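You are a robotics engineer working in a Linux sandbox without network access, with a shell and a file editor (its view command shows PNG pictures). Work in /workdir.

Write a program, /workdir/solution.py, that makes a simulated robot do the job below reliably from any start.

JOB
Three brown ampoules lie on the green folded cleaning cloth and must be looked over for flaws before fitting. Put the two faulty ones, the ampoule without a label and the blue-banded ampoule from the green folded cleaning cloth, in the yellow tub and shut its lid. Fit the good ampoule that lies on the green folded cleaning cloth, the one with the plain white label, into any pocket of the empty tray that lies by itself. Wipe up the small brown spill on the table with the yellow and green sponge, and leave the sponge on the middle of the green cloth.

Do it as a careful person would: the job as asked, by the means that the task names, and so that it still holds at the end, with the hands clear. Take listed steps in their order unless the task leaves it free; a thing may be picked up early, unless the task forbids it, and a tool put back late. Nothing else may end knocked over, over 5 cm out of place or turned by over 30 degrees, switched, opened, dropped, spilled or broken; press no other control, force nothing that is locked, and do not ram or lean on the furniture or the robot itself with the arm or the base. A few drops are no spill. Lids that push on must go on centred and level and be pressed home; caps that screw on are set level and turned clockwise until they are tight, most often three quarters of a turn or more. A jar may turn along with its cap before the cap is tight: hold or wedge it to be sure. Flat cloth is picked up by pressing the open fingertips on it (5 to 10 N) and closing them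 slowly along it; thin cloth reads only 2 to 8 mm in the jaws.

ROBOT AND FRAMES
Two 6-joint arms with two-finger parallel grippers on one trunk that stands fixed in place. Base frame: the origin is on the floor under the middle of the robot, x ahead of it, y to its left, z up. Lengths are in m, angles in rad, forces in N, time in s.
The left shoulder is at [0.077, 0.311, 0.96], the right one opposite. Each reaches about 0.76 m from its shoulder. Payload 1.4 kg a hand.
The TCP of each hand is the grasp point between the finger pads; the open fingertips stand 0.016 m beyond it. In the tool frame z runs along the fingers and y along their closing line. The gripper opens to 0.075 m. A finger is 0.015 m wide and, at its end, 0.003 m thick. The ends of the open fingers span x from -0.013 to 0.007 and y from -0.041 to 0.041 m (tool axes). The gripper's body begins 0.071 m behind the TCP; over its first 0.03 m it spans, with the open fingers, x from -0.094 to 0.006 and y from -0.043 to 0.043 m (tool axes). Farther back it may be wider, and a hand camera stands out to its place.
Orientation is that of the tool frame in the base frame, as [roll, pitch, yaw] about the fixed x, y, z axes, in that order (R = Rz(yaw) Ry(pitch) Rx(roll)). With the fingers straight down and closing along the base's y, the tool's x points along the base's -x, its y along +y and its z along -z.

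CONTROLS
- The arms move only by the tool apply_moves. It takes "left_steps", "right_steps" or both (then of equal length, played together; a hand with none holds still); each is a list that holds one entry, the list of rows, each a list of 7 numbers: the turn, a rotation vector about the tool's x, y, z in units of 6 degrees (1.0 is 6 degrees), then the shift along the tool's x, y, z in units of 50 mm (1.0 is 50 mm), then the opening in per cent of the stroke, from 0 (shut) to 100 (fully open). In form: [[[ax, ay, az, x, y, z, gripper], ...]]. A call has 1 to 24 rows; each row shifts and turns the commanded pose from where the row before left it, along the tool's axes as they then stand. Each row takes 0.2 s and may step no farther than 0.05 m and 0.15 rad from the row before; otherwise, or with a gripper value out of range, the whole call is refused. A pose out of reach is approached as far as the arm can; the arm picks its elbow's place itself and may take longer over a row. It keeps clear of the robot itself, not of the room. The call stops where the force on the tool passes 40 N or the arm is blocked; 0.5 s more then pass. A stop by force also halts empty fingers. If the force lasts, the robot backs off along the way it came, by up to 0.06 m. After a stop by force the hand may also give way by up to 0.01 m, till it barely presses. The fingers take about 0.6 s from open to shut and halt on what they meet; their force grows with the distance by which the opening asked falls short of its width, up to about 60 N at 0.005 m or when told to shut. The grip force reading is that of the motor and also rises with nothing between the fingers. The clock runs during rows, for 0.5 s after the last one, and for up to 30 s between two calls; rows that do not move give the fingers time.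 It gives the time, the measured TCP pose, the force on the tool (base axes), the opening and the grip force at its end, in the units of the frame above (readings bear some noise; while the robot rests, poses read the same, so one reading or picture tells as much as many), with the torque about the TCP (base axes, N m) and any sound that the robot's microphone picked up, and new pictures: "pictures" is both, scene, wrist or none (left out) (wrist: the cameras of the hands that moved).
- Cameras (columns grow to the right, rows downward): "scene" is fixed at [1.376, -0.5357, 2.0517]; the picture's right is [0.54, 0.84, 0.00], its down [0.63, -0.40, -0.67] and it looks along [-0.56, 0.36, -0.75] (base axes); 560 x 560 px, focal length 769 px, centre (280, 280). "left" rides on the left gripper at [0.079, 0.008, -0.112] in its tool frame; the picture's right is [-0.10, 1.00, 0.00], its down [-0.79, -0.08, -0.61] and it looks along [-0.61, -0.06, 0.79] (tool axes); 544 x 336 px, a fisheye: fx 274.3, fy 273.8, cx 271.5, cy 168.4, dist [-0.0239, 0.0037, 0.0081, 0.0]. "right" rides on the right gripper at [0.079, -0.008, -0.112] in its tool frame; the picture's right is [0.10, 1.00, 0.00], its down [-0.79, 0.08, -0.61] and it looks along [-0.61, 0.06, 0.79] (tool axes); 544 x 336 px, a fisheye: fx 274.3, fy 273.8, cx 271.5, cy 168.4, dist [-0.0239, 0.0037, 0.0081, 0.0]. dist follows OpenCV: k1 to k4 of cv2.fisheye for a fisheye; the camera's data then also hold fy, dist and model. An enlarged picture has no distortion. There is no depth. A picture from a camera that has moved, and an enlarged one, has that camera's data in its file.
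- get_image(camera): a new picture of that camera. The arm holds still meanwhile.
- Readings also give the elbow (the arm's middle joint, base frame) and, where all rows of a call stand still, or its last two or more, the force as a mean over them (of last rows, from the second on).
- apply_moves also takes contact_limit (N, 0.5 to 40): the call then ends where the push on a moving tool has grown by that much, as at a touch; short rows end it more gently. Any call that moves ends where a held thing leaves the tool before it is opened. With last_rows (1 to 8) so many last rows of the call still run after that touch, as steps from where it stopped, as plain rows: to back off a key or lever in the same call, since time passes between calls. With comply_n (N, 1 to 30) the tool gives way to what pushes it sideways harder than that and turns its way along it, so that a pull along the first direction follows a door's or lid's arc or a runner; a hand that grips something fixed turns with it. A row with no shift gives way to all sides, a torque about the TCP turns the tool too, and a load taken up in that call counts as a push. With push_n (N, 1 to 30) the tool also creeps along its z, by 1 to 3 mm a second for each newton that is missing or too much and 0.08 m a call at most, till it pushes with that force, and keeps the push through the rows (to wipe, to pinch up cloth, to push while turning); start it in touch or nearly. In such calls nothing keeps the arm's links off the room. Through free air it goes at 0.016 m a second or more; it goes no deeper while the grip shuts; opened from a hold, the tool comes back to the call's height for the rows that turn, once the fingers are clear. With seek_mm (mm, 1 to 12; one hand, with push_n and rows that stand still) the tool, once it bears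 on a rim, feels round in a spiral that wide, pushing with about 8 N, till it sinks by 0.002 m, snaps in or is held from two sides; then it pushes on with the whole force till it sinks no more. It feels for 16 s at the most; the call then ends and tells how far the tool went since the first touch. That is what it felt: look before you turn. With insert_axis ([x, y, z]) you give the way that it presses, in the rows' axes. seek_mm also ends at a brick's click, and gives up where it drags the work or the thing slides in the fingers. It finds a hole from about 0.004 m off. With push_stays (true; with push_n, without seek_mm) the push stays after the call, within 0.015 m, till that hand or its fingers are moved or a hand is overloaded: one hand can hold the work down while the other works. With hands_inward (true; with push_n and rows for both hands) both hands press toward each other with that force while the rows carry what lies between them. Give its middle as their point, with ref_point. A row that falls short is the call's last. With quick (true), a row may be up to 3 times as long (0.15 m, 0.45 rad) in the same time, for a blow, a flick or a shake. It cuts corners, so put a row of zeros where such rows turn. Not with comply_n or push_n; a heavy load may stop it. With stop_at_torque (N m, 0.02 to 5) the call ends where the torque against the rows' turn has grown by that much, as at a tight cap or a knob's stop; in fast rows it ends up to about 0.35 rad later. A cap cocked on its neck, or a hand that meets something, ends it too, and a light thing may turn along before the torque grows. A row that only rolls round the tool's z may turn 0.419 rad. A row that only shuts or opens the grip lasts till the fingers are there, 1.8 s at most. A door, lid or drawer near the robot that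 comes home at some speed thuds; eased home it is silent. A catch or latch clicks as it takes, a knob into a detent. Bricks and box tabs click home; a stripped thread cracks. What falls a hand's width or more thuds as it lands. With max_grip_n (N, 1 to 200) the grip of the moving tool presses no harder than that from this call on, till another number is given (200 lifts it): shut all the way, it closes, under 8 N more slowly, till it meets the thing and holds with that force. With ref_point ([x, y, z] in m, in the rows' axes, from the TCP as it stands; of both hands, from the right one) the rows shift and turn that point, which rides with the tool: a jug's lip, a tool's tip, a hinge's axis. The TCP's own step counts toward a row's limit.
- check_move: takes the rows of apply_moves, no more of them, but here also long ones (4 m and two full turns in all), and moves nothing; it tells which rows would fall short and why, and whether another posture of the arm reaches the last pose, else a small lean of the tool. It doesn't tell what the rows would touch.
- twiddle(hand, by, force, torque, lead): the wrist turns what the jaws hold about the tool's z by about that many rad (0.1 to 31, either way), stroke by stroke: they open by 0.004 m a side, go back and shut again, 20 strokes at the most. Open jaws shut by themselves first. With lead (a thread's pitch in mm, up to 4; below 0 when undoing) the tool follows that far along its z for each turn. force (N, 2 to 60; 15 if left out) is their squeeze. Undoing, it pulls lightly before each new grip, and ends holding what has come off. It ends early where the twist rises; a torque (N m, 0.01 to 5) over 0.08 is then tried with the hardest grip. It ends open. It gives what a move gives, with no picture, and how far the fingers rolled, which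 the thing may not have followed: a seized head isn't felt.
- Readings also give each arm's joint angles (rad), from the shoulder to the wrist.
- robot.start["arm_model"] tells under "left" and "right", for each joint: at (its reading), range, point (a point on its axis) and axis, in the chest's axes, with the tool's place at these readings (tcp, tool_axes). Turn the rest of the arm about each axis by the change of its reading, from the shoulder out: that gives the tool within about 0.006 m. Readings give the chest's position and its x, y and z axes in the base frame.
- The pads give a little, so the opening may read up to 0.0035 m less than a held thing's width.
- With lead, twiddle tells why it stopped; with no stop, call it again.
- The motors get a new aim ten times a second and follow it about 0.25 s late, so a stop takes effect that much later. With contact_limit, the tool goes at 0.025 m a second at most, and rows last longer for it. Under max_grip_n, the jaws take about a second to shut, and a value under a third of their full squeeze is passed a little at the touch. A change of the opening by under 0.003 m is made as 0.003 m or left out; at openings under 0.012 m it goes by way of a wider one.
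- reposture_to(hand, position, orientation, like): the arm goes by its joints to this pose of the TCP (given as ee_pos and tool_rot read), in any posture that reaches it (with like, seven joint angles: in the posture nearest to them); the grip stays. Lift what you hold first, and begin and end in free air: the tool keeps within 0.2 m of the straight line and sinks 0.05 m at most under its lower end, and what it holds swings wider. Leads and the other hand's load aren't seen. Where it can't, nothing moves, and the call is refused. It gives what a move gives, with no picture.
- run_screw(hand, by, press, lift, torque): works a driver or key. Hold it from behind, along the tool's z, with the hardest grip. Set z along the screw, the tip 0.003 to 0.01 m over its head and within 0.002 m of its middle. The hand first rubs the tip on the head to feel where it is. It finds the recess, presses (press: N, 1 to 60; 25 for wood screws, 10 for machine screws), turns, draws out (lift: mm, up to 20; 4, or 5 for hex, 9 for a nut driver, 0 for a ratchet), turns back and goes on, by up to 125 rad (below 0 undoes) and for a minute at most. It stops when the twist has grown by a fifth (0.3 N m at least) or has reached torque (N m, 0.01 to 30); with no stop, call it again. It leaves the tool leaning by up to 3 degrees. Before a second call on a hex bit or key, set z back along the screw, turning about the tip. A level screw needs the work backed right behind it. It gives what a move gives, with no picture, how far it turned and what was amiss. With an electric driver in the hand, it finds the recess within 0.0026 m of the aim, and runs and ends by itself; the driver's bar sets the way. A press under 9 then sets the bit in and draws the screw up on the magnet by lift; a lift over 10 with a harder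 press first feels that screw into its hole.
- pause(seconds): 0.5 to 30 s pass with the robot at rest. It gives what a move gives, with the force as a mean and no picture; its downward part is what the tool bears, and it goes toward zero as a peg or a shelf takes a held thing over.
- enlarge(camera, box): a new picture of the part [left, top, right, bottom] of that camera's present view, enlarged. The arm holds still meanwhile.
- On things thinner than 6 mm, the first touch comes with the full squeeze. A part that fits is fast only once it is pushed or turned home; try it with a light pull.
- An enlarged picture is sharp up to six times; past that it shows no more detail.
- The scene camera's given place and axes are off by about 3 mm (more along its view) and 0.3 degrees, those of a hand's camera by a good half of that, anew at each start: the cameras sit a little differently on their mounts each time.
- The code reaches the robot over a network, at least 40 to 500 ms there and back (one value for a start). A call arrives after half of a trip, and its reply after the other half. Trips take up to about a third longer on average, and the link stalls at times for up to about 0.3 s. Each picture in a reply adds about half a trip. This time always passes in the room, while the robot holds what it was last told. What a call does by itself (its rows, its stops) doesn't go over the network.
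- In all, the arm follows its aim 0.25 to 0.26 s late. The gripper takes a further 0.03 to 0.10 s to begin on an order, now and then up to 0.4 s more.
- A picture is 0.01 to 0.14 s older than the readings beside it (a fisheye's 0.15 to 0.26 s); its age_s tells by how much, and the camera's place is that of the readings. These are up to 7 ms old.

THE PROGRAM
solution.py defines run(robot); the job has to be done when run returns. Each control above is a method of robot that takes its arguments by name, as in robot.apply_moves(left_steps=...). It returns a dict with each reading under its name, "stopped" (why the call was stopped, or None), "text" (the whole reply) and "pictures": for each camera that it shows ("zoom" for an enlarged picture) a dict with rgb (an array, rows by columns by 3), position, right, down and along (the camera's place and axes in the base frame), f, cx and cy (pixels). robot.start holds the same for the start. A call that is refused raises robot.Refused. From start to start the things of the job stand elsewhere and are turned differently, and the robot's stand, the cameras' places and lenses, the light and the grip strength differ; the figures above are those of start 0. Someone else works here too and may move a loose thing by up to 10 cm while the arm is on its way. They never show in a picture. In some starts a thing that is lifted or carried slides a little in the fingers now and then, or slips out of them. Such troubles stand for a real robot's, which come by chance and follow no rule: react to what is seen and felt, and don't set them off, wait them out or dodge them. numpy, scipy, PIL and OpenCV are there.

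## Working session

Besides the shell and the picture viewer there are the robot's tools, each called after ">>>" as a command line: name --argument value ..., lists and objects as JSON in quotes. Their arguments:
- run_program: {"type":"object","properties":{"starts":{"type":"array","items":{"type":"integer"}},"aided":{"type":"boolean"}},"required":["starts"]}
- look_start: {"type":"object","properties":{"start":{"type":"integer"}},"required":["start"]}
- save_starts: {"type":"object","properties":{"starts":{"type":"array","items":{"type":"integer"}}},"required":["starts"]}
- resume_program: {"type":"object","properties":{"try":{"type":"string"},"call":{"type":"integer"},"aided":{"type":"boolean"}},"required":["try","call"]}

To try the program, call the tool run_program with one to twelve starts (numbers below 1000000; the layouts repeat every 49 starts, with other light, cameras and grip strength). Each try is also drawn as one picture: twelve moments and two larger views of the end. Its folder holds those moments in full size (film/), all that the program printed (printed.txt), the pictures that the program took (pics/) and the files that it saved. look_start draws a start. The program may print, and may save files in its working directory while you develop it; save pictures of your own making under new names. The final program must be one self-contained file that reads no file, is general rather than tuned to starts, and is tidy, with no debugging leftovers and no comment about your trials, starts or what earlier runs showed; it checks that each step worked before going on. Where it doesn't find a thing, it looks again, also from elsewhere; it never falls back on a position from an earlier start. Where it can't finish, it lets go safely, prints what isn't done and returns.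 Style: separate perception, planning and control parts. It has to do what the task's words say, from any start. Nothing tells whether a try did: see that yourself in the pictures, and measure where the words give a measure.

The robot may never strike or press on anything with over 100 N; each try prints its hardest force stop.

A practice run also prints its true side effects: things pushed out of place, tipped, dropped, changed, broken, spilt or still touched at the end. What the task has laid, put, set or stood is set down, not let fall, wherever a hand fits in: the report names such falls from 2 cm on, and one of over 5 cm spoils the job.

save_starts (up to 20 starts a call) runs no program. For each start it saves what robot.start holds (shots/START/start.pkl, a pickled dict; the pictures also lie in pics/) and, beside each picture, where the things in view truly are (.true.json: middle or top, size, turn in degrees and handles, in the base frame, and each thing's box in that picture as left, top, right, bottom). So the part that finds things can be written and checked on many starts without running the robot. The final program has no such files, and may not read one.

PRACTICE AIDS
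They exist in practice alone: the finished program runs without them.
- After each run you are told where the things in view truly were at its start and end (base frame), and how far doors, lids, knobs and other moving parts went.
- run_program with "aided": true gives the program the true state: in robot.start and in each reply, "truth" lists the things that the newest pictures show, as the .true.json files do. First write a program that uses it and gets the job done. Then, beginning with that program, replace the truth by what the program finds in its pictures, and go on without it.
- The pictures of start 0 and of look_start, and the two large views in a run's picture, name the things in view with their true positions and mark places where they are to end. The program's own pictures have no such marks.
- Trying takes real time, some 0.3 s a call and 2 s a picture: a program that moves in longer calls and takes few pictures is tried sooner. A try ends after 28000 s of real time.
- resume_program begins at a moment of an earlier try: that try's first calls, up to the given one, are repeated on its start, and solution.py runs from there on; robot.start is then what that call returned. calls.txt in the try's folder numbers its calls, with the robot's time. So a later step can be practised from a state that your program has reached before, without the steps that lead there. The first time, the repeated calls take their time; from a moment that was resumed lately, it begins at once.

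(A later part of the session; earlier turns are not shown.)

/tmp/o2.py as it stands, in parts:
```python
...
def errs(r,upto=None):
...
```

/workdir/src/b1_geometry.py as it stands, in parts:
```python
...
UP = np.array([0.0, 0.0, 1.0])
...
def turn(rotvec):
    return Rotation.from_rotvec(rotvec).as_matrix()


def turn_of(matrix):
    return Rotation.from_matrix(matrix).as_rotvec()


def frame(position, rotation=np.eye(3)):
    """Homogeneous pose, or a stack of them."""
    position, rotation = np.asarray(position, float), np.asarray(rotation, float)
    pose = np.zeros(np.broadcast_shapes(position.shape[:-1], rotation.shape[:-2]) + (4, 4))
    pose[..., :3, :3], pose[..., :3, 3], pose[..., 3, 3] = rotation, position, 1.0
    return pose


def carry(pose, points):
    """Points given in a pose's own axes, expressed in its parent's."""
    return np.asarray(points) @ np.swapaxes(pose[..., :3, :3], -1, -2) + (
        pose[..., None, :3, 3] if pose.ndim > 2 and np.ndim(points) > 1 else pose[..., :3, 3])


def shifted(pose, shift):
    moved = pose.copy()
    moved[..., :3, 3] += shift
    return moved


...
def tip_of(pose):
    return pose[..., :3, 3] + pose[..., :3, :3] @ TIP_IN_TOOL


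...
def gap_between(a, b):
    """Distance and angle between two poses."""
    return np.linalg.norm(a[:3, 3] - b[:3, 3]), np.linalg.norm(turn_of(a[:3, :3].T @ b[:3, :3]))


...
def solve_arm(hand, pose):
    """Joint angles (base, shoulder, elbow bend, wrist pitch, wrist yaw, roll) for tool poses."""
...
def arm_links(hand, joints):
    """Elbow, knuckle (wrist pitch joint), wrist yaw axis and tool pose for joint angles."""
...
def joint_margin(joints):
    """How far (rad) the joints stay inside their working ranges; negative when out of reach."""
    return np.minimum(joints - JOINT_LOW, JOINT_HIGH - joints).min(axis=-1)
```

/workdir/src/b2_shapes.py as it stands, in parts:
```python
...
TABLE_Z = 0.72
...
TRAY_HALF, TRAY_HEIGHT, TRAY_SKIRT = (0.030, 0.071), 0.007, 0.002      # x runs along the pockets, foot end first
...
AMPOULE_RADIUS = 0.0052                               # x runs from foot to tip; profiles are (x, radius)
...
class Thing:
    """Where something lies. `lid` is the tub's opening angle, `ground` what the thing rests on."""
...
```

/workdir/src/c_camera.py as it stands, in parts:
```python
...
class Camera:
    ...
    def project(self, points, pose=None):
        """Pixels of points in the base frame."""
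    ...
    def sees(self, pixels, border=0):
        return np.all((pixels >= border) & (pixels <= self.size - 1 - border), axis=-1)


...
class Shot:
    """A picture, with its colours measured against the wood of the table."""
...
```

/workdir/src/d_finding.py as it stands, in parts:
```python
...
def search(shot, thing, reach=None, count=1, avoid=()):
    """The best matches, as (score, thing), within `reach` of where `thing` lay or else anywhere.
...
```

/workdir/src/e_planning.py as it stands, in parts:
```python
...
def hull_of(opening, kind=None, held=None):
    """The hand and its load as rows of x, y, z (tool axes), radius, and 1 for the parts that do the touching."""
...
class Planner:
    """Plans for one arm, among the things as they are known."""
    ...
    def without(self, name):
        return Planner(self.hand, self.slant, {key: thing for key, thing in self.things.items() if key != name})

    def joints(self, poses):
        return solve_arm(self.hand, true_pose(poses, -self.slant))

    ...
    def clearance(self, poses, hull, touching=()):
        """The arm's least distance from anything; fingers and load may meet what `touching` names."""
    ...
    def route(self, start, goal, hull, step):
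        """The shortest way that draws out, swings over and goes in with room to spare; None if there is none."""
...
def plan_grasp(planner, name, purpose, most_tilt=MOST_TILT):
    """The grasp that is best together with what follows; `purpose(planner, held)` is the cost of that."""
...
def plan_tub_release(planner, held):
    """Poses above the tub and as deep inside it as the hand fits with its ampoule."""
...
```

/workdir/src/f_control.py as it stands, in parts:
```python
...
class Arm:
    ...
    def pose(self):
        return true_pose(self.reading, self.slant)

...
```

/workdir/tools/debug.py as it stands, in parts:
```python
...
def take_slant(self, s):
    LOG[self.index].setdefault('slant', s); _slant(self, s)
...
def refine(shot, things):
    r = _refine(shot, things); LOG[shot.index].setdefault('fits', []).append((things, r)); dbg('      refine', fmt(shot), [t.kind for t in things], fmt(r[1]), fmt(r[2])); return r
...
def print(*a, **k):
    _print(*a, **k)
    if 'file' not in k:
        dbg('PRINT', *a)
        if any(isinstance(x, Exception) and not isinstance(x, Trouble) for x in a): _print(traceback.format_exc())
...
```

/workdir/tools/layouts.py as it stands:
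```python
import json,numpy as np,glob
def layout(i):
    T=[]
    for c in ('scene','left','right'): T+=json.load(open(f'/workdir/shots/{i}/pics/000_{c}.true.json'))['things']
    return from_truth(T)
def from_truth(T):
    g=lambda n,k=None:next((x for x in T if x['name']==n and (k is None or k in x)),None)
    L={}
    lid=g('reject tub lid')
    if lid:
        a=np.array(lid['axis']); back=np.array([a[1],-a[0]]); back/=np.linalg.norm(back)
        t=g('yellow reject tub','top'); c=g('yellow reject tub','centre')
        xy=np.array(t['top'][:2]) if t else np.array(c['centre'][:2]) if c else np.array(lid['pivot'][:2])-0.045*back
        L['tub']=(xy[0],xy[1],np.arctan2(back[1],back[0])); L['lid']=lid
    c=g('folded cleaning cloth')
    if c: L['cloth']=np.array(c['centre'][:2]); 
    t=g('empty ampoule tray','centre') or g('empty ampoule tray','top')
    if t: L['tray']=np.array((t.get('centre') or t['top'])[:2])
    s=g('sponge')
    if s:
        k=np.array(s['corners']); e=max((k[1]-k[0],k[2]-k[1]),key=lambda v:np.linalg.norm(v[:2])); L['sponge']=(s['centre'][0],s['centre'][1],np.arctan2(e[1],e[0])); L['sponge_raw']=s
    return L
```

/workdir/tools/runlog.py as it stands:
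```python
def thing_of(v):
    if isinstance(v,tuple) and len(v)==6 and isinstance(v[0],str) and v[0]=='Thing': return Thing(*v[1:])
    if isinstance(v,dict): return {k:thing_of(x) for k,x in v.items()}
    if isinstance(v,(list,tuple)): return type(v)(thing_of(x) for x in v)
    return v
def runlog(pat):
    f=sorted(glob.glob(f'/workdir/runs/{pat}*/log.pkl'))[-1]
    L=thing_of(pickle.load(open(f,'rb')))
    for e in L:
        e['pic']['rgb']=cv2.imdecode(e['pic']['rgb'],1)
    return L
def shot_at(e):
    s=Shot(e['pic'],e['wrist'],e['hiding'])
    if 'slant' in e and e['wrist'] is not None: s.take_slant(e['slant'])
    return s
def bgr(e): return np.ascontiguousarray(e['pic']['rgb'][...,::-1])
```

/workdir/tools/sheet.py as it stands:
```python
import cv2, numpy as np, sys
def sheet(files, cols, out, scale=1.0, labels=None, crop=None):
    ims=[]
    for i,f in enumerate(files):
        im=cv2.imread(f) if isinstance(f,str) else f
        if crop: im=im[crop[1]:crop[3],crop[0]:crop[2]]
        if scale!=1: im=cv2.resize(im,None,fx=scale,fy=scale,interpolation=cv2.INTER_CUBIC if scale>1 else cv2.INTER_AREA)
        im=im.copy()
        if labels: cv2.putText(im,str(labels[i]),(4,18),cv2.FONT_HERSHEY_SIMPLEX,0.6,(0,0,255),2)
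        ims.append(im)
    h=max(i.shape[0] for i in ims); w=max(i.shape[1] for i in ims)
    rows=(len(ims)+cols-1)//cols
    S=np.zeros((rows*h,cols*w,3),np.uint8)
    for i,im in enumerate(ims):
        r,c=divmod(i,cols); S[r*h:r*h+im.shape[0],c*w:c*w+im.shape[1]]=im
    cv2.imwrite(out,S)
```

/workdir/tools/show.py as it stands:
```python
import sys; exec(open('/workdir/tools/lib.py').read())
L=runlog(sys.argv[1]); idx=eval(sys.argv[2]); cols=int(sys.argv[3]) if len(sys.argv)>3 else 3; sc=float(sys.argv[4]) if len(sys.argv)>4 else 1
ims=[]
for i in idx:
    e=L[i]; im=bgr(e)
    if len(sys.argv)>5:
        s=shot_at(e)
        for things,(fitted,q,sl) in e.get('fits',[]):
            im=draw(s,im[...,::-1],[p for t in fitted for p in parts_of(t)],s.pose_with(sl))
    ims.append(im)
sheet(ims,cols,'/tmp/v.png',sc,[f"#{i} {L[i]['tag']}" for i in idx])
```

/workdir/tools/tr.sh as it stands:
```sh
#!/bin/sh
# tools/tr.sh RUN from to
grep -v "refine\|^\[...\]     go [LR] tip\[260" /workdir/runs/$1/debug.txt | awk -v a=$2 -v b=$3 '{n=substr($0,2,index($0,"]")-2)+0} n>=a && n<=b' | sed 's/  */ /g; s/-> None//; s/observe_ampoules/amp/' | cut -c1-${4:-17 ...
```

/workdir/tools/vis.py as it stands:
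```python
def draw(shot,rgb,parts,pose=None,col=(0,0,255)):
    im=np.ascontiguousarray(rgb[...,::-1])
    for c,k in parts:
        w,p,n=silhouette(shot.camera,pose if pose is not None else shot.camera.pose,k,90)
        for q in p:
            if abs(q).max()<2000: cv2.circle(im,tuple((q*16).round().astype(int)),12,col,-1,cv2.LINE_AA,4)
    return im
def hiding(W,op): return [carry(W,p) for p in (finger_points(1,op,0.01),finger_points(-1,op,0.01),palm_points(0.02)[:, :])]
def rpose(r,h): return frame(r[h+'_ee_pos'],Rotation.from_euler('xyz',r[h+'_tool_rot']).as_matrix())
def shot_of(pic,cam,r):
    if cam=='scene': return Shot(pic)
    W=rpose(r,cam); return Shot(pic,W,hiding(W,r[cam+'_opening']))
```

View /tmp/v.png

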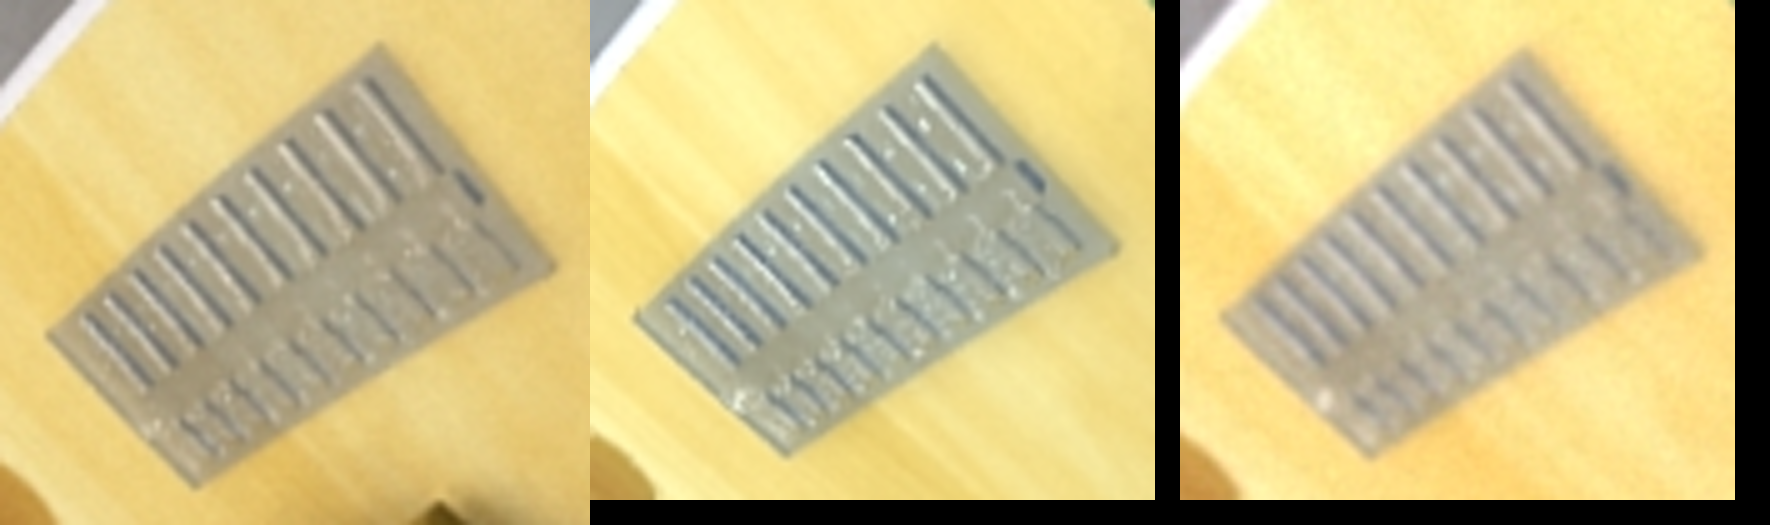

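```bash
cd /workdir && cat > /tmp/o6.py <<'EOF'
exec(open('/workdir/tools/lib.py').read())
C=pickle.load(open('/tmp/pairs.pkl','rb'))
S=[[ (Shot(e['pic'],e['wrist'],e['hiding']),g) for d,e,g in p] for r,p in C]
for half,skirt in [((.030,.071),.002),((.030,.071),.001),((.030,.071),.0002),((.030,.071),.004),((.0295,.071),.001),((.0305,.071),.001),((.030,.0705),.001),((.030,.0715),.001)]:
    TRAY_HALF,TRAY_SKIRT=half,skirt; out=[]
    for p in S:
        r=[]
        for s,(pos,yaw,sl) in p:
            t=Thing('tray',pos,yaw)
            for _ in range(4):
                s.take_slant(sl); (t,),q,sl=refine(s,[t])
            r.append(np.r_[sl,t.position[:2]])
        out.append(np.r_[r[1]-r[0],r[0][2]])
    out=np.array(out)*1000; print(half,skirt,out.mean(0).round(1),out.std(0).round(1))
EOF
python3 /tmp/o6.py
```

```text
(0.03, 0.071) 0.002 [-12.5 -24.6   2.5   0.8  -1.2   1.7] [15.6 17.2  1.1  4.7  4.7  0.8]
(0.03, 0.071) 0.001 [ -9.3 -34.9   2.5   2.    0.2   1.5] [15.3 16.   1.2  4.7  4.7  0.8]
(0.03, 0.071) 0.0002 [ -6.8 -42.5   2.5   2.9   1.3   1.4] [15.4 15.6  1.2  4.7  4.6  0.8]
(0.03, 0.071) 0.004 [-18.   -2.5   2.6  -1.9  -3.9   1.9] [15.7 19.8  1.   4.7  4.8  0.7]
(0.0295, 0.071) 0.001 [  1.8 -31.4   1.9   1.8   2.3   1. ] [14.5 14.8  0.9  4.4  4.5  0.5]
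(0.0305, 0.071) 0.001 [-31.3 -34.1   1.6   1.9  -3.4   1.9] [20.1 35.9  1.6  6.1  5.7  1.3]
(0.03, 0.0705) 0.001 [-17.  -40.8   2.7   2.7  -0.4   1.1] [16.4 15.6  1.4  4.8  4.8  1. ]
(0.03, 0.0715) 0.001 [ -2.  -29.3   2.3   1.3   0.8   1.9] [14.6 15.7  0.9  4.6  4.6  0.7]
```

```bash
cd /workdir && cat > /tmp/o7.py <<'EOF'
exec(open('/workdir/tools/lib.py').read())
D=pickle.load(open('/tmp/errs.pkl','rb'))
import collections
G=collections.defaultdict(list)
for d in D: G[(int(d['run'].split('start')[1]),d['h'])].append(d)
def err(W,P): return np.r_[(W-P)[:3,3],turn_of(W[:3,:3]@P[:3,:3].T)]
def app(P,e): return frame(P[:3,3]+e[:3],turn(e[3:])@P[:3,:3])
res=collections.defaultdict(list)
for key,ds in sorted(G.items()):
    h=key[1]
    cal=[d for d in ds if d['kind']=='tray' and d['steep']<36 and d['dist']<0.33 and d['off']<30]
    if not cal: continue
    c=cal[0]; e=err(c['W'],c['R']); b0=solve_arm(h,c['R'])[0]; o=solve_arm(h,c['W'])-solve_arm(h,c['R'])
    for d in ds:
        if d is c or not (d['kind']=='tray' and d['steep']<40 and d['off']<35 or d['kind']=='tub' and d['q']>0.8 and d['off']<32 and d['dist']<.45): continue
        if gap_between(d['R'],c['R'])[0]<0.05: continue
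        B=turn((solve_arm(h,d['R'])[0]-b0)*UP)
        big=np.linalg.norm(e[3:5])>0.045
        for name,P in dict(none=d['R'],const=app(d['R'],e),rot=app(d['R'],np.r_[B@e[:3],B@e[3:]]),joint=arm_links(h,solve_arm(h,d['R'])+o)[3]).items():
            res[(d['kind'],big,name)].append(err(d['W'],P)*1000)
for k,v in sorted(res.items()): print(k,len(v),np.sqrt((np.array(v)**2).mean(0)).round(1),np.abs(v).max(0).round())
EOF
python3 /tmp/o7.py
```

```text
('tray', np.False_, 'const') 6 [10.1  6.5  0.6  6.4  9.1  4.6] [12. 11.  1. 10. 16.  6.]
('tray', np.False_, 'joint') 6 [ 9.6  6.7  2.9  8.2 10.3  4.7] [11. 10.  7. 13. 17.  6.]
('tray', np.False_, 'none') 6 [11.3  4.1  1.9 13.2 14.9 20.6] [13.  8.  3. 20. 34. 23.]
('tray', np.False_, 'rot') 6 [ 9.9  6.4  0.6  8.  10.7  4.6] [11. 10.  1. 13. 18.  6.]
('tray', np.True_, 'const') 8 [ 4.6  4.8  1.6  6.5 17.9 10. ] [ 8.  9.  3. 11. 32. 22.]
('tray', np.True_, 'joint') 8 [ 4.4  2.8  3.9 16.7 18.   8.8] [ 8.  5.  6. 29. 47. 20.]
('tray', np.True_, 'none') 8 [ 4.  16.9  2.6 46.4 64.7 35.1] [ 7. 33.  5. 74. 88. 78.]
('tray', np.True_, 'rot') 8 [ 3.2  5.2  1.6 16.  17.6  9.2] [ 6.  9.  3. 28. 46. 20.]
('tub', np.False_, 'const') 9 [ 2.3  4.6  1.3 18.  28.3  8.9] [ 4.  8.  2. 27. 38. 16.]
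('tub', np.False_, 'joint') 9 [ 2.9  4.6  2.3 16.4 16.7  9.4] [ 4.  8.  4. 25. 30. 15.]
('tub', np.False_, 'none') 9 [ 3.4  4.9  2.8 33.4 20.2 15.6] [ 8.  8.  4. 55. 31. 31.]
('tub', np.False_, 'rot') 9 [ 2.8  4.6  1.3 17.7 18.6  9. ] [ 4.  8.  2. 27. 31. 16.]
('tub', np.True_, 'const') 5 [ 5.1  6.9  1.9 25.  24.5 12. ] [ 9. 13.  3. 36. 33. 16.]
('tub', np.True_, 'joint') 5 [ 2.5  9.5  5.1 18.6 18.7 13.8] [ 3. 19.  7. 28. 33. 19.]
('tub', np.True_, 'none') 5 [ 4.8  6.8  2.2 43.8 67.4 36.4] [ 10.  11.   3.  66. 128.  58.]
('tub', np.True_, 'rot') 5 [ 2.8  6.9  1.9 20.9 19.3 11.7] [ 4. 12.  3. 34. 32. 16.]
```

```bash
cd /workdir && tools/tr.sh 023_start181 0 80 150 | cut -c1-150; grep -n "> fit_good\|> discard\|PRINT" runs/023_start181/debug.txt | cut -c1-110
```

```text
[ 0] > take_stock 
[ 1] sight #0 -> {cloth[401, 120, 720] y0} 
[ 1] sight #0 -> {tub[532, -70, 720] y158 lid121} 
[ 1] sight #0 -> {tray[341, -79, 720] y-0} 
[ 1] sight #0 -> {sponge[465, -237, 720] y8} 
[ 1] sight #0 -> {spill[335, -249, 720] y0} 
[ 2] > inspect R tray
[ 3] go R tip[285, -123, 868] t7  [-4.7, -0.3, -4.4]
[ 5] sight #1 -> {tray[342, -76, 720] y-1, sponge[459, -235, 720] y7} 
[ 5] > inspect L tray
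[ 7] go L tip[299, -19, 868] t7  [-2.0, -2.6, 0.2]
[ 9] sight #2 -> {tray[335, -88, 720] y-2} 
[ 9] PRINT done: find the things
[ 9] > discard bare
[ 9] > find_ampoule bare
[ 10] go L tip[377, 133, 818] t7  [-0.3, 2.1, -1.9]
[ 12] sight #3 -> {cloth[390, 112, 720] y0, tray[334, -85, 720] y-2} 
[ 13] amp #4 bare -> True {ampoule[396, 60, 745] y-4, ampoule[398, 116, 745] y-3, ampoule[400, 167, 745] y-2}
[ 13] > inspect R tub False
[ 15] go R tip[462, -104, 940] t13  [3.8, 4.8, -0.3]
[ 17] sight #5 -> {tub[534, -69, 720] y156 lid121} 
[ 17] > pick R bare
[ 18] grip R 0.032  0.0325
[ 19] go R tip[372, 168, 796] t36  [-0.5, -0.3, -1.2]
[ 21] amp #6 bare -> True {ampoule[396, 60, 745] y-4, ampoule[398, 116, 745] y-3, ampoule[406, 179, 745] y-2}
[ 28] lower R tip[397, 179, 754] t42 0.033 -> True tip[397, 181, 749] t42 F[-0.1, 0.0, 2.3]
[ 29] grip R 0 15  0.0093
[ 30] PRINT trouble: the right arm found no clear way
[ 30] > recover 
[ 31] > discard bare
[ 31] PRINT trouble: the right arm found no clear way
[ 31] > recover 
[ 32] > discard bare
[ 32] PRINT trouble: the right arm found no clear way
[ 32] > recover 
[ 33] > discard bare
[ 33] PRINT trouble: the right arm found no clear way
[ 33] > recover 
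[ 34] > discard bare
[ 34] PRINT trouble: the right arm found no clear way
[ 34] PRINT NOT DONE: put the ampoule without a label in the tub (the right arm found no clear way)
[ 34] > discard blue
[ 34] > lay_aside R
[ 36] go R tip[272, -134, 883] t7  [-0.2, 0.4, 0.6]
[ 38] > lay R Plan(19.6)
[ 39] go R tip[392, -165, 759] t37  [-1.7, -0.8, -3.3]
[ 47] lower R tip[392, -165, 734] t37 0.033 -> True tip[395, -164, 722] t38 F[-2.7, 0.1, 9.6]
[ 48] grip R 0.032  0.0319
[ 49] > find_ampoule blue
[ 51] go L tip[374, 129, 818] t7  [-3.4, 0.4, -1.7]
[ 53] sight #9 -> {cloth[387, 112, 720] y0, tray[332, -85, 720] y-2} 
[ 54] amp #10 blue -> True {ampoule[393, 61, 745] y-4, ampoule[403, -168, 725] y-30, ampoule[396, 116, 745] y-3}
[ 54] > pick R blue
[ 56] grip R 0.032  0.0322
[ 58] go R tip[377, 117, 800] t18  [1.1, 0.2, -1.5]
[ 60] amp #11 blue -> True {ampoule[393, 61, 745] y-4, ampoule[403, -168, 725] y-30, ampoule[401, 126, 745] y-3}
[ 68] lower R tip[392, 126, 754] t24 0.033 -> True tip[393, 127, 746] t24 F[0.2, 0.1, 3.8]
[ 69] grip R 0 15  0.0093
[ 72] go R tip[534, -75, 839] t20  [-1.2, -0.2, -1.0]
[ 74] tub_is_below R -> True 
[ 79] grip R 0.019  0.0192
20:[  9] PRINT done: find the things
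21:[  9] > discard bare
40:[ 30] PRINT   trouble: the right arm found no clear way
42:[ 31] > discard bare
43:[ 31] PRINT   trouble: the right arm found no clear way
45:[ 32] > discard bare
46:[ 32] PRINT   trouble: the right arm found no clear way
48:[ 33] > discard bare
49:[ 33] PRINT   trouble: the right arm found no clear way
51:[ 34] > discard bare
52:[ 34] PRINT   trouble: the right arm found no clear way
53:[ 34] PRINT NOT DONE: put the ampoule without a label in the tub (the right arm found no clear way)
54:[ 34] > discard blue
80:[ 81] PRINT done: put the blue-banded ampoule in the tub
81:[ 81] PRINT NOT DONE: shut the tub's lid (an earlier step is not done)
82:[ 81] > fit_good_ampoule 
164:[188] PRINT   trouble: the ampoule's foot did not find a pocket
166:[190] > fit_good_ampoule 
192:[226] PRINT   trouble: the ampoule does not lie flat in its pocket
194:[228] > fit_good_ampoule 
315:[350] PRINT   trouble: the ampoule was not found
317:[351] > fit_good_ampoule 
491:[538] PRINT   trouble: the ampoule was not found
493:[539] > fit_good_ampoule 
599:[652] PRINT   trouble: the ampoule was not found
600:[652] PRINT NOT DONE: fit the good ampoule into the tray (the ampoule was not found)
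627:[698] PRINT done: wipe up the spill
643:[717] PRINT done: leave the sponge on the middle of the cloth
645:[718] PRINT done: clear the hands
```

```bash
cd /workdir && tools/tr.sh 023_start181 81 260 150 | cut -c1-140 | head -90
```

```text
[ 81] PRINT done: put the blue-banded ampoule in the tub
[ 81] PRINT NOT DONE: shut the tub's lid (an earlier step is not done)
[ 81] > fit_good_ampoule 
[ 81] > find_ampoule plain
[ 83] go L tip[347, 94, 867] t7  [-2.2, 0.2, -2.7]
[ 85] sight #13 -> {cloth[390, 114, 720] y0, tray[334, -86, 720] y-2} 
[ 86] amp #14 plain -> True {ampoule[403, -168, 725] y-30, ampoule[396, 58, 745] y-2}
[ 86] > inspect L tray
[ 87] go L tip[293, -28, 868] t7  [0.6, -1.4, -0.7]
[ 89] sight #15 -> {tray[335, -86, 720] y-2} 
[ 89] > pick L plain
[ 90] grip L 0.032  0.0322
[ 91] go L tip[389, 62, 801] t10  [-2.5, -1.9, -1.3]
[ 93] amp #16 plain -> True {ampoule[403, -168, 725] y-30, ampoule[394, 60, 745] y-3}
[102] lower L tip[391, 60, 754] t10 0.033 -> True tip[391, 60, 743] t10 F[2.8, -1.3, 5.1]
[103] grip L 0 15  0.0096
[105] go L tip[334, -80, 754] t20  [-2.3, 0.7, -0.2]
[107] sight #17 -> {cloth[383, 98, 720] y-7, spill[328, -262, 720] y0, tray[333, -87, 720] y-2, sponge[447, -246, 720] y6} 
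[108] sight #18 -> {tray[332, -87, 720] y-2} 
[109] sight_heel L -> [-21.7, 7.9, 29.2] est [0.5, 7.8, 39.2] held [-3.6, 0.2, 11.3] -7
[114] sight #20 -> {tray[331, -88, 720] y-2} 
[115] sight_heel L -> [-20.7, 6.1, 13.1] est [1.2, 6.3, 23.9] held [-3.5, 0.3, 10.7] -7
[118] sight #22 -> {tray[332, -87, 720] y-2} 
[119] sight_heel L -> [-22.8, 7.8, 5.6] est [-0.8, 7.7, 16.2] held [-3.2, 0.2, 10.3] -7
[122] sight #24 -> {tray[335, -90, 720] y-2} 
[123] sight_heel L -> [-22.9, 7.2, 5.9] est [-1.0, 7.3, 16.6] held [-3.3, 0.2, 10.1] -7
[126] sight #26 -> {tray[337, -92, 720] y-2} 
[127] sight_heel L -> [-21.7, 5.7, 5.7] est [0.3, 5.7, 16.5] held [-3.1, 0.4, 10.3] -7
[130] sight #28 -> {tray[337, -92, 720] y-2} 
[131] sight_heel L -> [-21.6, 5.6, 5.7] est [0.4, 5.6, 16.3] held [-3.1, 0.3, 10.2] -7
[134] sight #30 -> {tray[338, -92, 720] y-2} 
[135] sight_heel L -> [-21.7, 5.7, 5.8] est [0.3, 5.6, 16.4] held [-3.4, 0.2, 10.2] -7
[138] sight #32 -> {tray[338, -92, 720] y-2} 
[139] sight_heel L -> [-21.8, 5.7, 5.7] est [0.2, 5.6, 16.4] held [-3.4, 0.2, 10.3] -7
[142] sight #34 -> {tray[338, -92, 720] y-2} 
[143] sight_heel L -> [-21.6, 5.6, 5.7] est [0.3, 5.7, 16.3] held [-3.1, -0.1, 10.4] -7
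[146] sight #36 -> {tray[339, -92, 720] y-2} 
[147] sight_heel L -> [-21.5, 5.7, 5.6] est [0.4, 5.6, 16.3] held [-3.4, -0.0, 10.3] -7
[150] sight #38 -> {tray[339, -93, 720] y-2} 
[151] sight_heel L -> [-21.4, 5.7, 5.6] est [0.5, 5.7, 16.3] held [-3.3, 0.1, 10.3] -7
[154] sight #40 -> {tray[339, -93, 720] y-2} 
[155] sight_heel L -> [-21.5, 5.6, 5.7] est [0.5, 5.6, 16.4] held [-3.4, -0.1, 10.2] -7
[158] sight #42 -> {tray[340, -93, 720] y-2} 
[159] sight_heel L -> [-21.5, 5.7, 5.6] est [0.5, 5.6, 16.2] held [-3.3, 0.1, 10.4] -7
[162] sight #44 -> {tray[340, -93, 720] y-2} 
[163] sight_heel L -> [-21.5, 5.7, 5.6] est [0.4, 5.6, 16.3] held [-3.4, 0.1, 10.2] -7
[166] sight #46 -> {tray[340, -93, 720] y-2} 
[167] sight_heel L -> [-21.6, 5.6, 5.7] est [0.4, 5.6, 16.4] held [-3.2, 0.0, 10.3] -7
[170] sight #48 -> {tray[341, -93, 720] y-2} 
[171] sight_heel L -> [-21.4, 5.7, 5.6] est [0.6, 5.6, 16.3] held [-3.6, 0.3, 10.1] -7
[174] sight #50 -> {tray[341, -93, 720] y-2} 
[175] sight_heel L -> [-21.3, 5.6, 5.7] est [0.7, 5.6, 16.3] held [-3.2, 0.2, 10.3] -7
[178] sight #52 -> {tray[341, -93, 720] y-2} 
[179] sight_heel L -> [-21.4, 5.5, 5.6] est [0.6, 5.5, 16.3] held [-3.0, 0.2, 10.6] -7
[182] sight #54 -> {tray[341, -94, 720] y-2} 
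[183] sight_heel L -> [-21.2, 5.9, 5.8] est [0.8, 5.8, 16.5] held [-3.3, 0.3, 10.3] -7
[186] sight #56 -> {tray[342, -94, 720] y-2} 
[187] sight_heel L -> [-21.4, 5.6, 5.7] est [0.6, 5.6, 16.3] held [-3.4, 0.3, 10.2] -7
[188] PRINT trouble: the ampoule's foot did not find a pocket
[188] > recover 
[190] > fit_good_ampoule 
[191] go L tip[342, -87, 753] t25  [-1.1, 0.5, 0.5]
[193] sight #58 -> {cloth[380, 92, 720] y0, spill[327, -263, 720] y0, tray[342, -95, 720] y-2} 
[194] sight #59 -> {tray[340, -95, 720] y-2} 
[195] sight_heel L -> [-21.0, 7.8, 27.8] est [0.1, 7.9, 40.2] held [-3.2, 0.2, 9.5] -6
[200] sight #61 -> {tray[342, -94, 720] y-2} 
[201] sight_heel L -> [-20.7, 2.4, 15.7] est [0.7, 2.4, 27.5] held [-3.0, 0.0, 9.8] -7
[206] sight #63 -> {tray[342, -94, 720] y-2} 
[207] sight_heel L -> [-21.3, 9.4, 9.3] est [-0.1, 9.3, 21.4] held [-3.0, -0.1, 10.1] -7
[212] sight #65 -> {tray[340, -95, 720] y-2} 
[213] sight_heel L -> [-20.2, 7.0, 11.1] est [1.0, 7.0, 23.2] held [-3.0, 0.5, 10.2] -7
[216] sight #67 -> {tray[340, -95, 720] y-2} 
[217] sight_heel L -> [-20.3, 7.3, 4.9] est [0.9, 7.3, 17.1] held [-3.2, 0.1, 10.0] -7
[218] grip L 0.02  0.0205
[221] sight #69 -> {tray[340, -94, 720] y-2} 
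[222] lies_seated #70 -> False 
[225] sight #71 -> {tray[340, -93, 720] y-2} 
[226] lies_seated #72 -> False 
[226] PRINT trouble: the ampoule does not lie flat in its pocket
[226] > recover 
[228] > fit_good_ampoule 
[228] > find_ampoule plain
[231] go R tip[294, -123, 867] t7  [-1.2, 0.4, -2.5]
[233] sight #73 -> {tray[351, -81, 720] y-2, sponge[459, -234, 720] y7} 
[234] amp #74 plain -> False {ampoule[403, -168, 725] y-30}
[235] go R tip[330, -163, 895] t7  [1.8, -0.2, 1.2]
[237] sight #75 -> {tray[352, -87, 720] y-1} 
[238] amp #76 plain -> False {ampoule[403, -168, 725] y-30}
[238] > inspect L cloth
[240] go L tip[326, 127, 878] t7  [-3.0, -1.5, -3.2]
```

```bash
cd /workdir && python3 tools/show.py 023_start181 "[21,23,29,68,70,74]" 3 0.9
```

```text
(no output)
```

View /tmp/v.png

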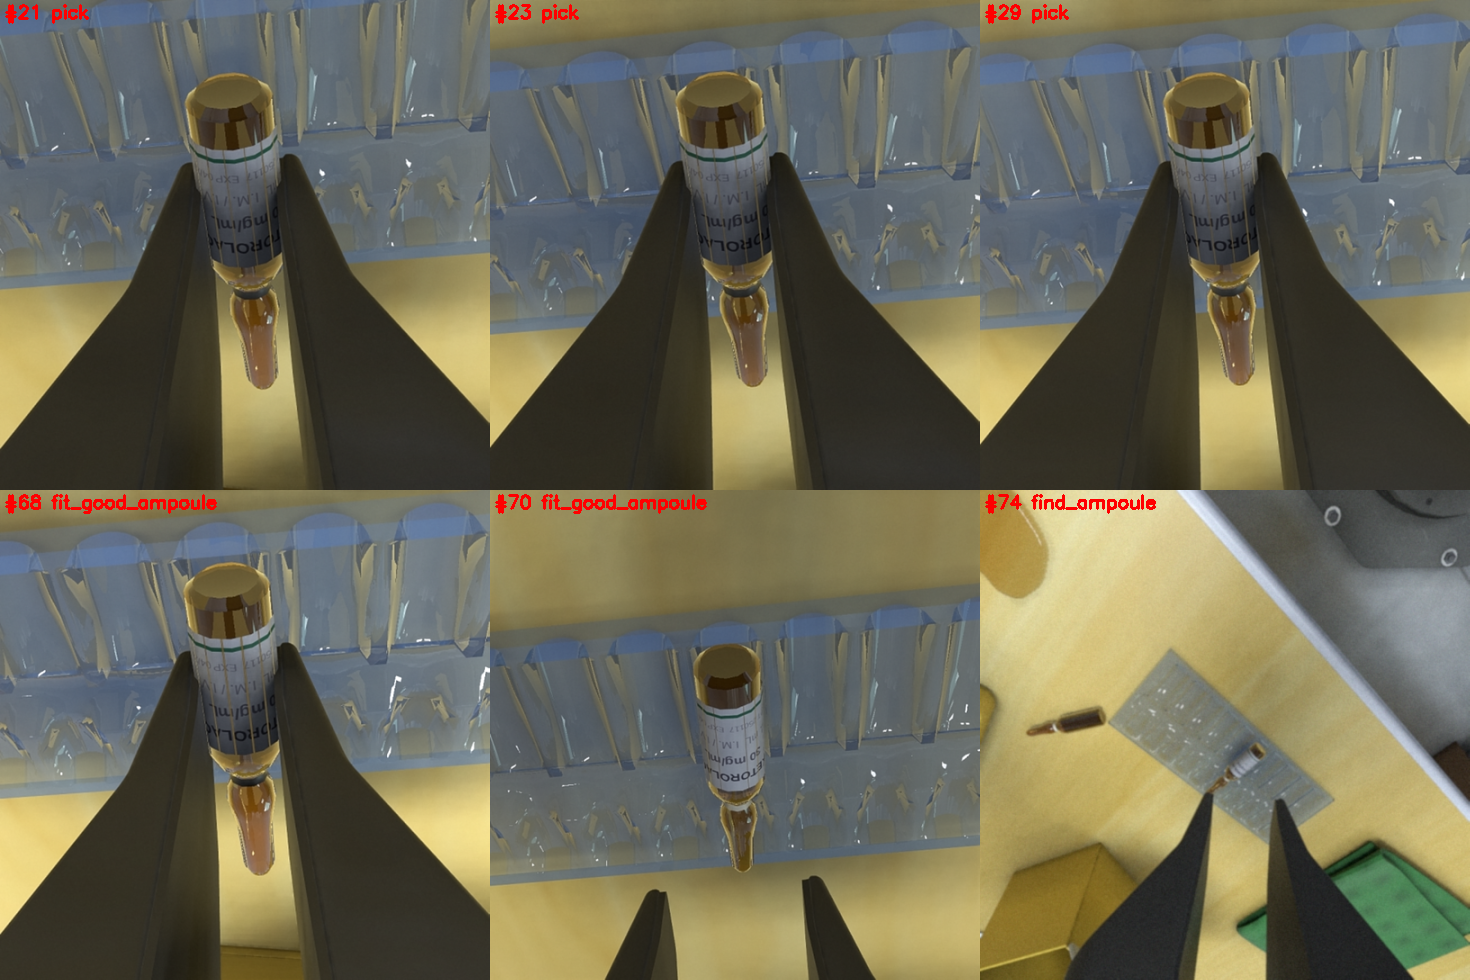

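```bash
cd /workdir && cat > /tmp/f.py <<'EOF'
exec(open('/workdir/tools/lib.py').read())
L=runlog('023_start181')
out=[]
for i,e in enumerate(L):
    if i<73: continue
    for u in e.get('uses',[]):
        if u[0]=='observe_ampoules':
            things,near,reach,wanted=u[1]
            s=shot_at(e); tray=things['tray']; true=carry(tray.pose,[0.002,0.005,0.008])
            if not s.camera.sees(s.camera.project(true),30) or np.linalg.norm((true-near)[:2],np.inf)>reach: continue
            g=Thing('ampoule',np.append(near[:2],TABLE_Z+TRAY_HEIGHT-0.004+AMPOULE_RADIUS),ground='plastic')
            m=search(s,g,reach,3)
            print(i,[(round(float(sc),2),((t.position-true)*1000).round().astype(int).tolist(),round(np.degrees(t.yaw))) for sc,t in m],[ (f[0][0].ground,np.round(f[1][1],2)) for f in e.get('fits',[])])
            if len(out)<4:
                px=s.camera.project(true).astype(int); r=int(0.04*s.camera.focal[0]/np.linalg.norm(true-s.camera.pose[:3,3])); sl=(slice(max(px[1]-r,0),px[1]+r),slice(max(px[0]-r,0),px[0]+r))
                out.append([cv2.resize(x,(330,330)) for x in (bgr(e)[sl],cv2.cvtColor((255*s.colours['amber']*s.clear)[sl].astype(np.uint8),cv2.COLOR_GRAY2BGR))])
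sheet([o[k] for k in (0,1) for o in out],4,'/tmp/v.png',1,['']*8)
EOF
python3 /tmp/f.py | head -20
```

```text
74 [(0.34, [31, -47, 0], -98), (0.33, [-1, 0, 0], 0), (0.33, [-40, -47, 0], -90)] [('table', array([0.67]))]
76 [(0.46, [-1, -1, 0], 0), (0.44, [62, -134, 0], -90), (0.33, [32, -51, 0], 90)] [('table', array([0.71]))]
81 [(0.49, [101, -134, 0], 0), (0.33, [-8, -144, 0], 172), (0.31, [23, -82, 0], -8)] [('table', array([0.47]))]
83 [(0.46, [73, -160, 0], -75), (0.35, [57, -141, 0], -15), (0.35, [-5, -169, 0], 90)] []
85 [(0.28, [-19, 19, 0], -90), (0.28, [-6, 25, 0], -45), (0.27, [82, 95, 0], 172)] []
87 [(0.36, [31, -47, 0], -98), (0.32, [5, 110, 0], 0), (0.32, [-1, 1, 0], 0)] []
89 [(0.54, [85, -130, 0], 7), (0.45, [-2, 0, 0], 0), (0.42, [130, -124, 0], 0)] [('table', array([0.58]))]
91 [(0.44, [71, -133, 0], -165), (0.36, [68, -149, 0], -120), (0.35, [-28, -147, 0], 0)] [('table', array([0.69]))]
93 [(0.6, [61, -151, 0], 90), (0.5, [184, 45, 0], 67), (0.49, [209, 41, 0], 67)] [('table', array([0.64]))]
95 [(0.27, [-84, 209, 0], 97), (0.26, [5, 100, 0], -8), (0.24, [73, 88, 0], 0)] []
136 [(0.43, [0, 0, 0], -8), (0.33, [100, 107, 0], 172), (0.3, [143, 216, 0], 90)] []
156 [(0.62, [61, -152, 0], 90), (0.5, [183, 45, 0], 67), (0.49, [208, 41, 0], 67)] [('table', array([0.37, 0.64]))]
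158 [(0.44, [73, -132, 0], -165), (0.36, [68, -148, 0], -120), (0.35, [-11, -147, 0], -180)] [('table', array([0.69]))]
193 [(0.61, [61, -151, 0], 90), (0.49, [183, 41, 0], -105), (0.48, [209, 41, 0], 67)] [('table', array([0.44, 0.68]))]
197 [(0.27, [13, 103, 0], -8), (0.26, [-87, 210, 0], 97), (0.24, [75, 92, 0], 0)] []
203 [(0.44, [73, -133, 0], 15), (0.37, [68, -148, 0], -120), (0.35, [-11, -147, 0], -180)] [('table', array([0.7]))]
224 [(0.44, [0, 0, 0], -8), (0.3, [-64, -28, 0], 172), (0.3, [142, 195, 0], -98)] []
240 [(0.6, [62, -152, 0], 90), (0.5, [184, 41, 0], -105), (0.48, [212, 45, 0], 75)] [('table', array([0.33, 0.67]))]
242 [(0.43, [73, -133, 0], 15), (0.36, [67, -149, 0], -120), (0.35, [-3, -3, 0], -15)] [('table', array([0.71]))]
```

View /tmp/v.png

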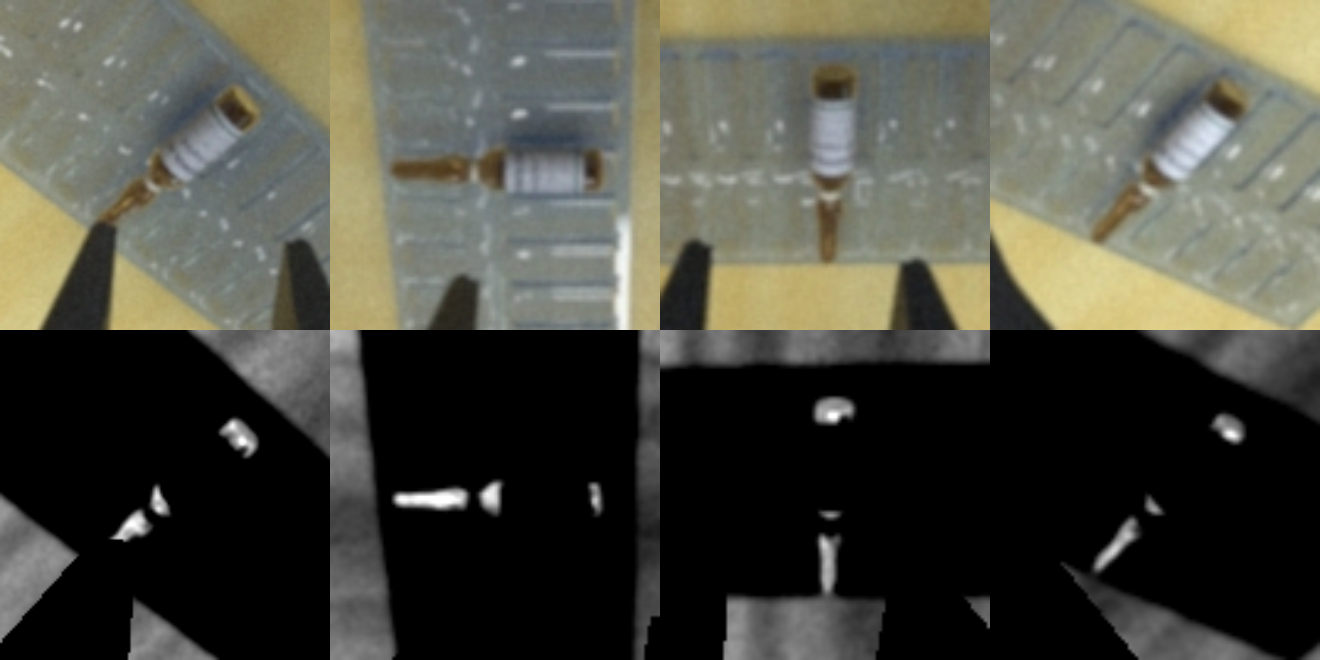

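```bash
cd /workdir && for r in runs/02[0-3]_* runs/019*; do echo "$r $(grep -A12 '> pick . plain' $r/debug.txt | grep 'lower' | head -1 | sed 's/.*True//') n=$(grep -c sight_heel $r/debug.txt) $(grep sight_heel $r/debug.txt | tail -1 | sed 's/.*->//; s/est.*held/held/; s/TRUE.*ERR/ERR/') $(grep -B3 -m1 sight_heel $r/debug.txt | grep -o 'tray\[[^]]*\]' | tail -1) $(grep -B3 -m1 lies_seated $r/debug.txt | grep -o 'tray\[[^]]*\]' | tail -1) $(grep -B14 -m1 sight_heel $r/debug.txt | grep ' go ' | tail -1 | grep -o ' t[0-9]* ')"; done | sed 's/runs.//; s/, /,/g; s/,720//g'
```

```text
020_start166  tip[496,164,739] t6 F[7.2,-2.0,5.5] n=4  [-22.5,-6.3,3.0] held [-2.2,0.0,12.3] -6 ERR [0.1,-0.8,-0.5] tray[441,16] tray[442,18]  t28 
020_start55  tip[441,119,736] t6 F[-6.9,4.1,7.5] n=7  [-21.3,-6.2,2.4] held [-5.7,-0.6,12.4] -7 ERR [-1.8,-1.0,-0.1] tray[391,-28] tray[386,-26]  t28 
020_start58  tip[391,123,739] t6 F[4.8,-2.1,7.3] n=11  [-20.4,6.5,3.5] held [-4.3,2.5,9.5] -8 ERR [-0.0,-0.9,-1.2] tray[342,-23] tray[343,-12]  t28 
020_start91  tip[502,63,749] t7 F[-4.4,1.7,-1.7] n=4  [-21.4,-6.2,3.3] held [-3.7,1.6,11.9] -7 ERR [-0.8,0.1,-1.0] tray[439,-88] tray[439,-87]  t28 
020_start93  tip[493,109,741] t6 F[1.6,-1.0,4.3] n=3  [-23.4,-6.6,3.2] held [-2.2,-1.5,12.9] -6 ERR [0.1,0.5,-0.8] tray[436,-41] tray[437,-40]  t28 
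020_start98  tip[496,116,740] t6 F[5.5,-2.1,5.6] n=3  [-21.8,-6.7,3.3] held [-3.8,0.3,14.0] -8 ERR [-0.4,0.6,0.2] tray[445,-30] tray[445,-30]  t28 
021_start111  n=0    
021_start55  n=0    
021_start98  n=0    
022_start166  tip[495,166,740] t6 F[2.5,-0.5,5.1] n=5  [-22.2,-6.5,3.6] held [-3.4,0.3,12.6] -7 ERR [0.8,0.4,-1.0] tray[441,16] tray[442,18]  t28 
022_start55  tip[444,121,738] t6 F[-0.2,-0.9,6.0] n=3  [-19.5,-7.1,2.5] held [-4.0,-0.9,12.4] -7 ERR [-1.4,-0.8,-0.3] tray[396,-44] tray[397,-43]  t28 
022_start91  tip[497,64,740] t6 F[-9.0,4.4,5.0] n=7  [-22.1,-6.1,3.6] held [-2.0,1.7,11.1] -8 ERR [0.8,0.2,-1.2] tray[440,-89] tray[441,-86]  t28 
022_start93  tip[494,109,741] t7 F[1.9,0.0,5.6] n=4  [-22.9,-7.0,3.0] held [-1.4,-1.5,14.6] -8 ERR [-0.4,-0.0,-0.5] tray[437,-41] tray[439,-40]  t28 
022_start98  tip[497,118,740] t6 F[7.8,-3.5,4.5] n=4  [-22.0,-6.2,3.5] held [-3.3,0.6,13.1] -7 ERR [-0.2,0.2,-1.2] tray[445,-30] tray[442,-27]  t28 
023_start157  tip[445,69,739] t6 F[0.0,-1.0,7.0] n=3  [-23.0,-6.4,3.4] held [-0.3,0.9,12.1] -7 tray[392,-74] tray[390,-74]  t28 
023_start158  tip[494,163,741] t6 F[5.9,-2.6,5.9] n=6  [-23.6,-6.3,3.8] held [-2.3,-0.5,13.0] -8 tray[439,13] tray[437,15]  t28 
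023_start165  tip[495,170,739] t12 F[4.6,-0.2,5.9] n=3  [-21.6,-7.1,2.6] held [-3.7,0.0,13.0] -12 tray[446,27] tray[445,27]  t34 
023_start172  tip[491,159,738] t7 F[7.5,-3.3,4.2] n=3  [-20.5,-6.9,4.7] held [-2.3,1.2,8.5] -10 tray[430,8] tray[430,9]  t28 
023_start181  tip[391,60,743] t10 F[2.8,-1.3,5.1] n=25  [-20.3,7.3,4.9] held [-3.2,0.1,10.0] -7 tray[332,-87] tray[340,-94]  t20 
023_start188  tip[447,118,739] t6 F[2.4,-0.4,8.9] n=7  [-20.0,-6.3,2.3] held [-2.2,0.8,12.8] -7 tray[396,-26] tray[396,-20]  t28 
019_start111  tip[394,118,740] t6 F[3.5,-1.4,5.0] n=4  [-20.1,6.1,3.5] held [-3.8,-2.0,10.1] -9 ERR [0.1,-0.1,-0.8] tray[343,-26] tray[345,-23]  t24 
019_start117  tip[493,166,739] t6 F[3.9,-2.0,4.1] n=3  [-22.9,-6.4,3.4] held [-3.9,0.0,12.5] -7 ERR [0.6,0.5,-0.9] tray[441,16] tray[441,16]  t28 
019_start49  tip[496,117,740] t6 F[-7.3,2.1,3.9] n=3  [-21.2,-6.9,1.7] held [-2.3,1.7,15.5] -8 ERR [-1.9,0.0,1.0] tray[442,-29] tray[443,-30]  t28 
```

```bash
cd /workdir && cat > /tmp/r.py <<'EOF'
exec(open('/workdir/tools/lib.py').read())
L=runlog('023_start181')
e=L[6]; u=[u for u in e['uses'] if u[0]=='observe_ampoules'][0]; things=dict(u[1][0]); sl=e['fits'][-1][1][2]
things['bare']=e['fits'][-1][1][0][-1]; print(things['bare'])
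P=Planner('right',sl,things); pur=lambda p,h: plan_tub_release(p,h).cost
plan=plan_grasp(P,'bare',pur); print(plan.cost, P.joints(plan.poses).round(2))
P=P.without('bare'); start=shifted(plan.poses[-1],0.025*UP); rel=plan_tub_release(P,plan.held); goal=rel.poses[0]
hull=hull_of(0.0093,'ampoule',plan.held)
print(P.joints(goal).round(2),tip_of(goal),P.clearance(np.array([start,goal]),hull))
for rise in (0,0.025,0.055,0.1,0.15,0.2):
    print(rise,[ (round(float(joint_margin(P.joints(w))),2),round(float(P.clearance(w,hull))*1000)) for p in (start,goal) for back in (0,.035,.08) for w in [shifted(p,rise*UP-back*p[:3,2])]])
import time; t=time.time(); print(P.route(start,goal,hull,0.02) is None,time.time()-t)
pickle.dump((sl,{k:(t.kind,t.position,t.yaw,t.lid,t.ground) for k,t in P.things.items()},start,goal,hull),open('/tmp/route.pkl','wb'))
EOF
python3 /tmp/r.py; cat /tmp/p.py
```

```text
Thing(kind='ampoule', position=array([0.4059, 0.1786, 0.7452]), yaw=np.float64(-0.03921591084541234), lid=np.float64(0.0), ground='cloth')
2.822495689566 [[ 1.14  1.13  0.6   0.82 -0.67  1.06]
 [ 1.1   1.21  0.55  0.77 -0.66  1.01]
 [ 1.1   1.26  0.57  0.7  -0.66  1.01]]
[ 0.42  0.93  0.69  0.98  0.18 -0.53] [ 0.5342 -0.0746  0.8482] [0.0225 0.0336]
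0 [(0.19, 22), (0.25, 30), (0.27, -3), (0.33, 34), (0.31, 65), (0.24, 84)]
0.025 [(0.15, 47), (0.2, 28), (0.2, -3), (0.23, 53), (0.18, 77), (0.06, 97)]
0.055 [(0.07, 51), (0.09, 27), (0.06, -2), (0.05, 78), (-0.06, 93), (-0.36, 116)]
0.1 [(-0.21, 51), (-0.29, 30), (-0.36, 26), (-0.36, 101), (-0.36, 118), (-0.36, 149)]
0.15 [(-0.36, 60), (-0.36, 57), (-0.36, 72), (-0.36, 131), (-0.36, 156), (-0.36, 189)]
0.2 [(-0.36, 91), (-0.36, 99), (-0.36, 121), (-0.36, 171), (-0.36, 197), (-0.36, 233)]
True 0.15792179107666016
import sys; sys.path.insert(0,'/workdir/tools')
from lib import *
def world(i):
    L=layout(i); P=lambda p,z=TABLE_Z:np.array([p[0],p[1],z])
    T=dict(cloth=Thing('cloth',P(L['cloth'])),tray=Thing('tray',P(L['tray'])),spill=Thing('spill',P(L['tray']+[0,-0.17])),
      sponge=Thing('sponge',P(L['sponge']),L['sponge'][2]),tub=Thing('tub',P(L['tub']),L['tub'][2],np.radians(120)))
    for n,y in(('plain',-0.055),('blue',0),('bare',0.05)): T[n]=Thing('ampoule',P(L['cloth']+[0.006,y],0.7452),ground='cloth')
    return T
def tilt(p): return round(np.degrees(np.arccos(-p[2,2])))
def both(T,f):
    r=[(f(Planner(h,np.zeros(3),T)),h) for h in HANDS]; return min(r,key=lambda a:a[0].cost)
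if __name__=='__main__':
  for i in eval(sys.argv[1]):
    T=world(i); line=f'{i}:'
    g,h=both(T,lambda p:plan_grasp(p,'bare',lambda p,held:plan_tub_release(p,held).cost,EASY_TILT))
    line+=f' tub {h[0]}{g.cost:.0f} t{tilt(g.poses[0])}' if g else ' tub NONE'
    T['tub']=replace(T['tub'],lid=0.); del T['bare'],T['blue'],T['plain']; pl=[[*T['cloth'].position[:2],0.74,0]]
    g,h=both(T,lambda p:plan_grasp(p,'sponge',lambda p,held:plan_wipe(p,held).cost+min(plan_laying(p,'sponge',held,pl).cost,15),EASY_TILT))
    if g: line+=f' sp {h[0]}{g.cost:.0f} t{tilt(g.poses[0])}'
    else: g,h=both(T,plan_drag); line+=f' DRAG {g.cost:.0f} t{tilt(g.poses[0])}'
    print(line,end=' | ',flush=True)
```

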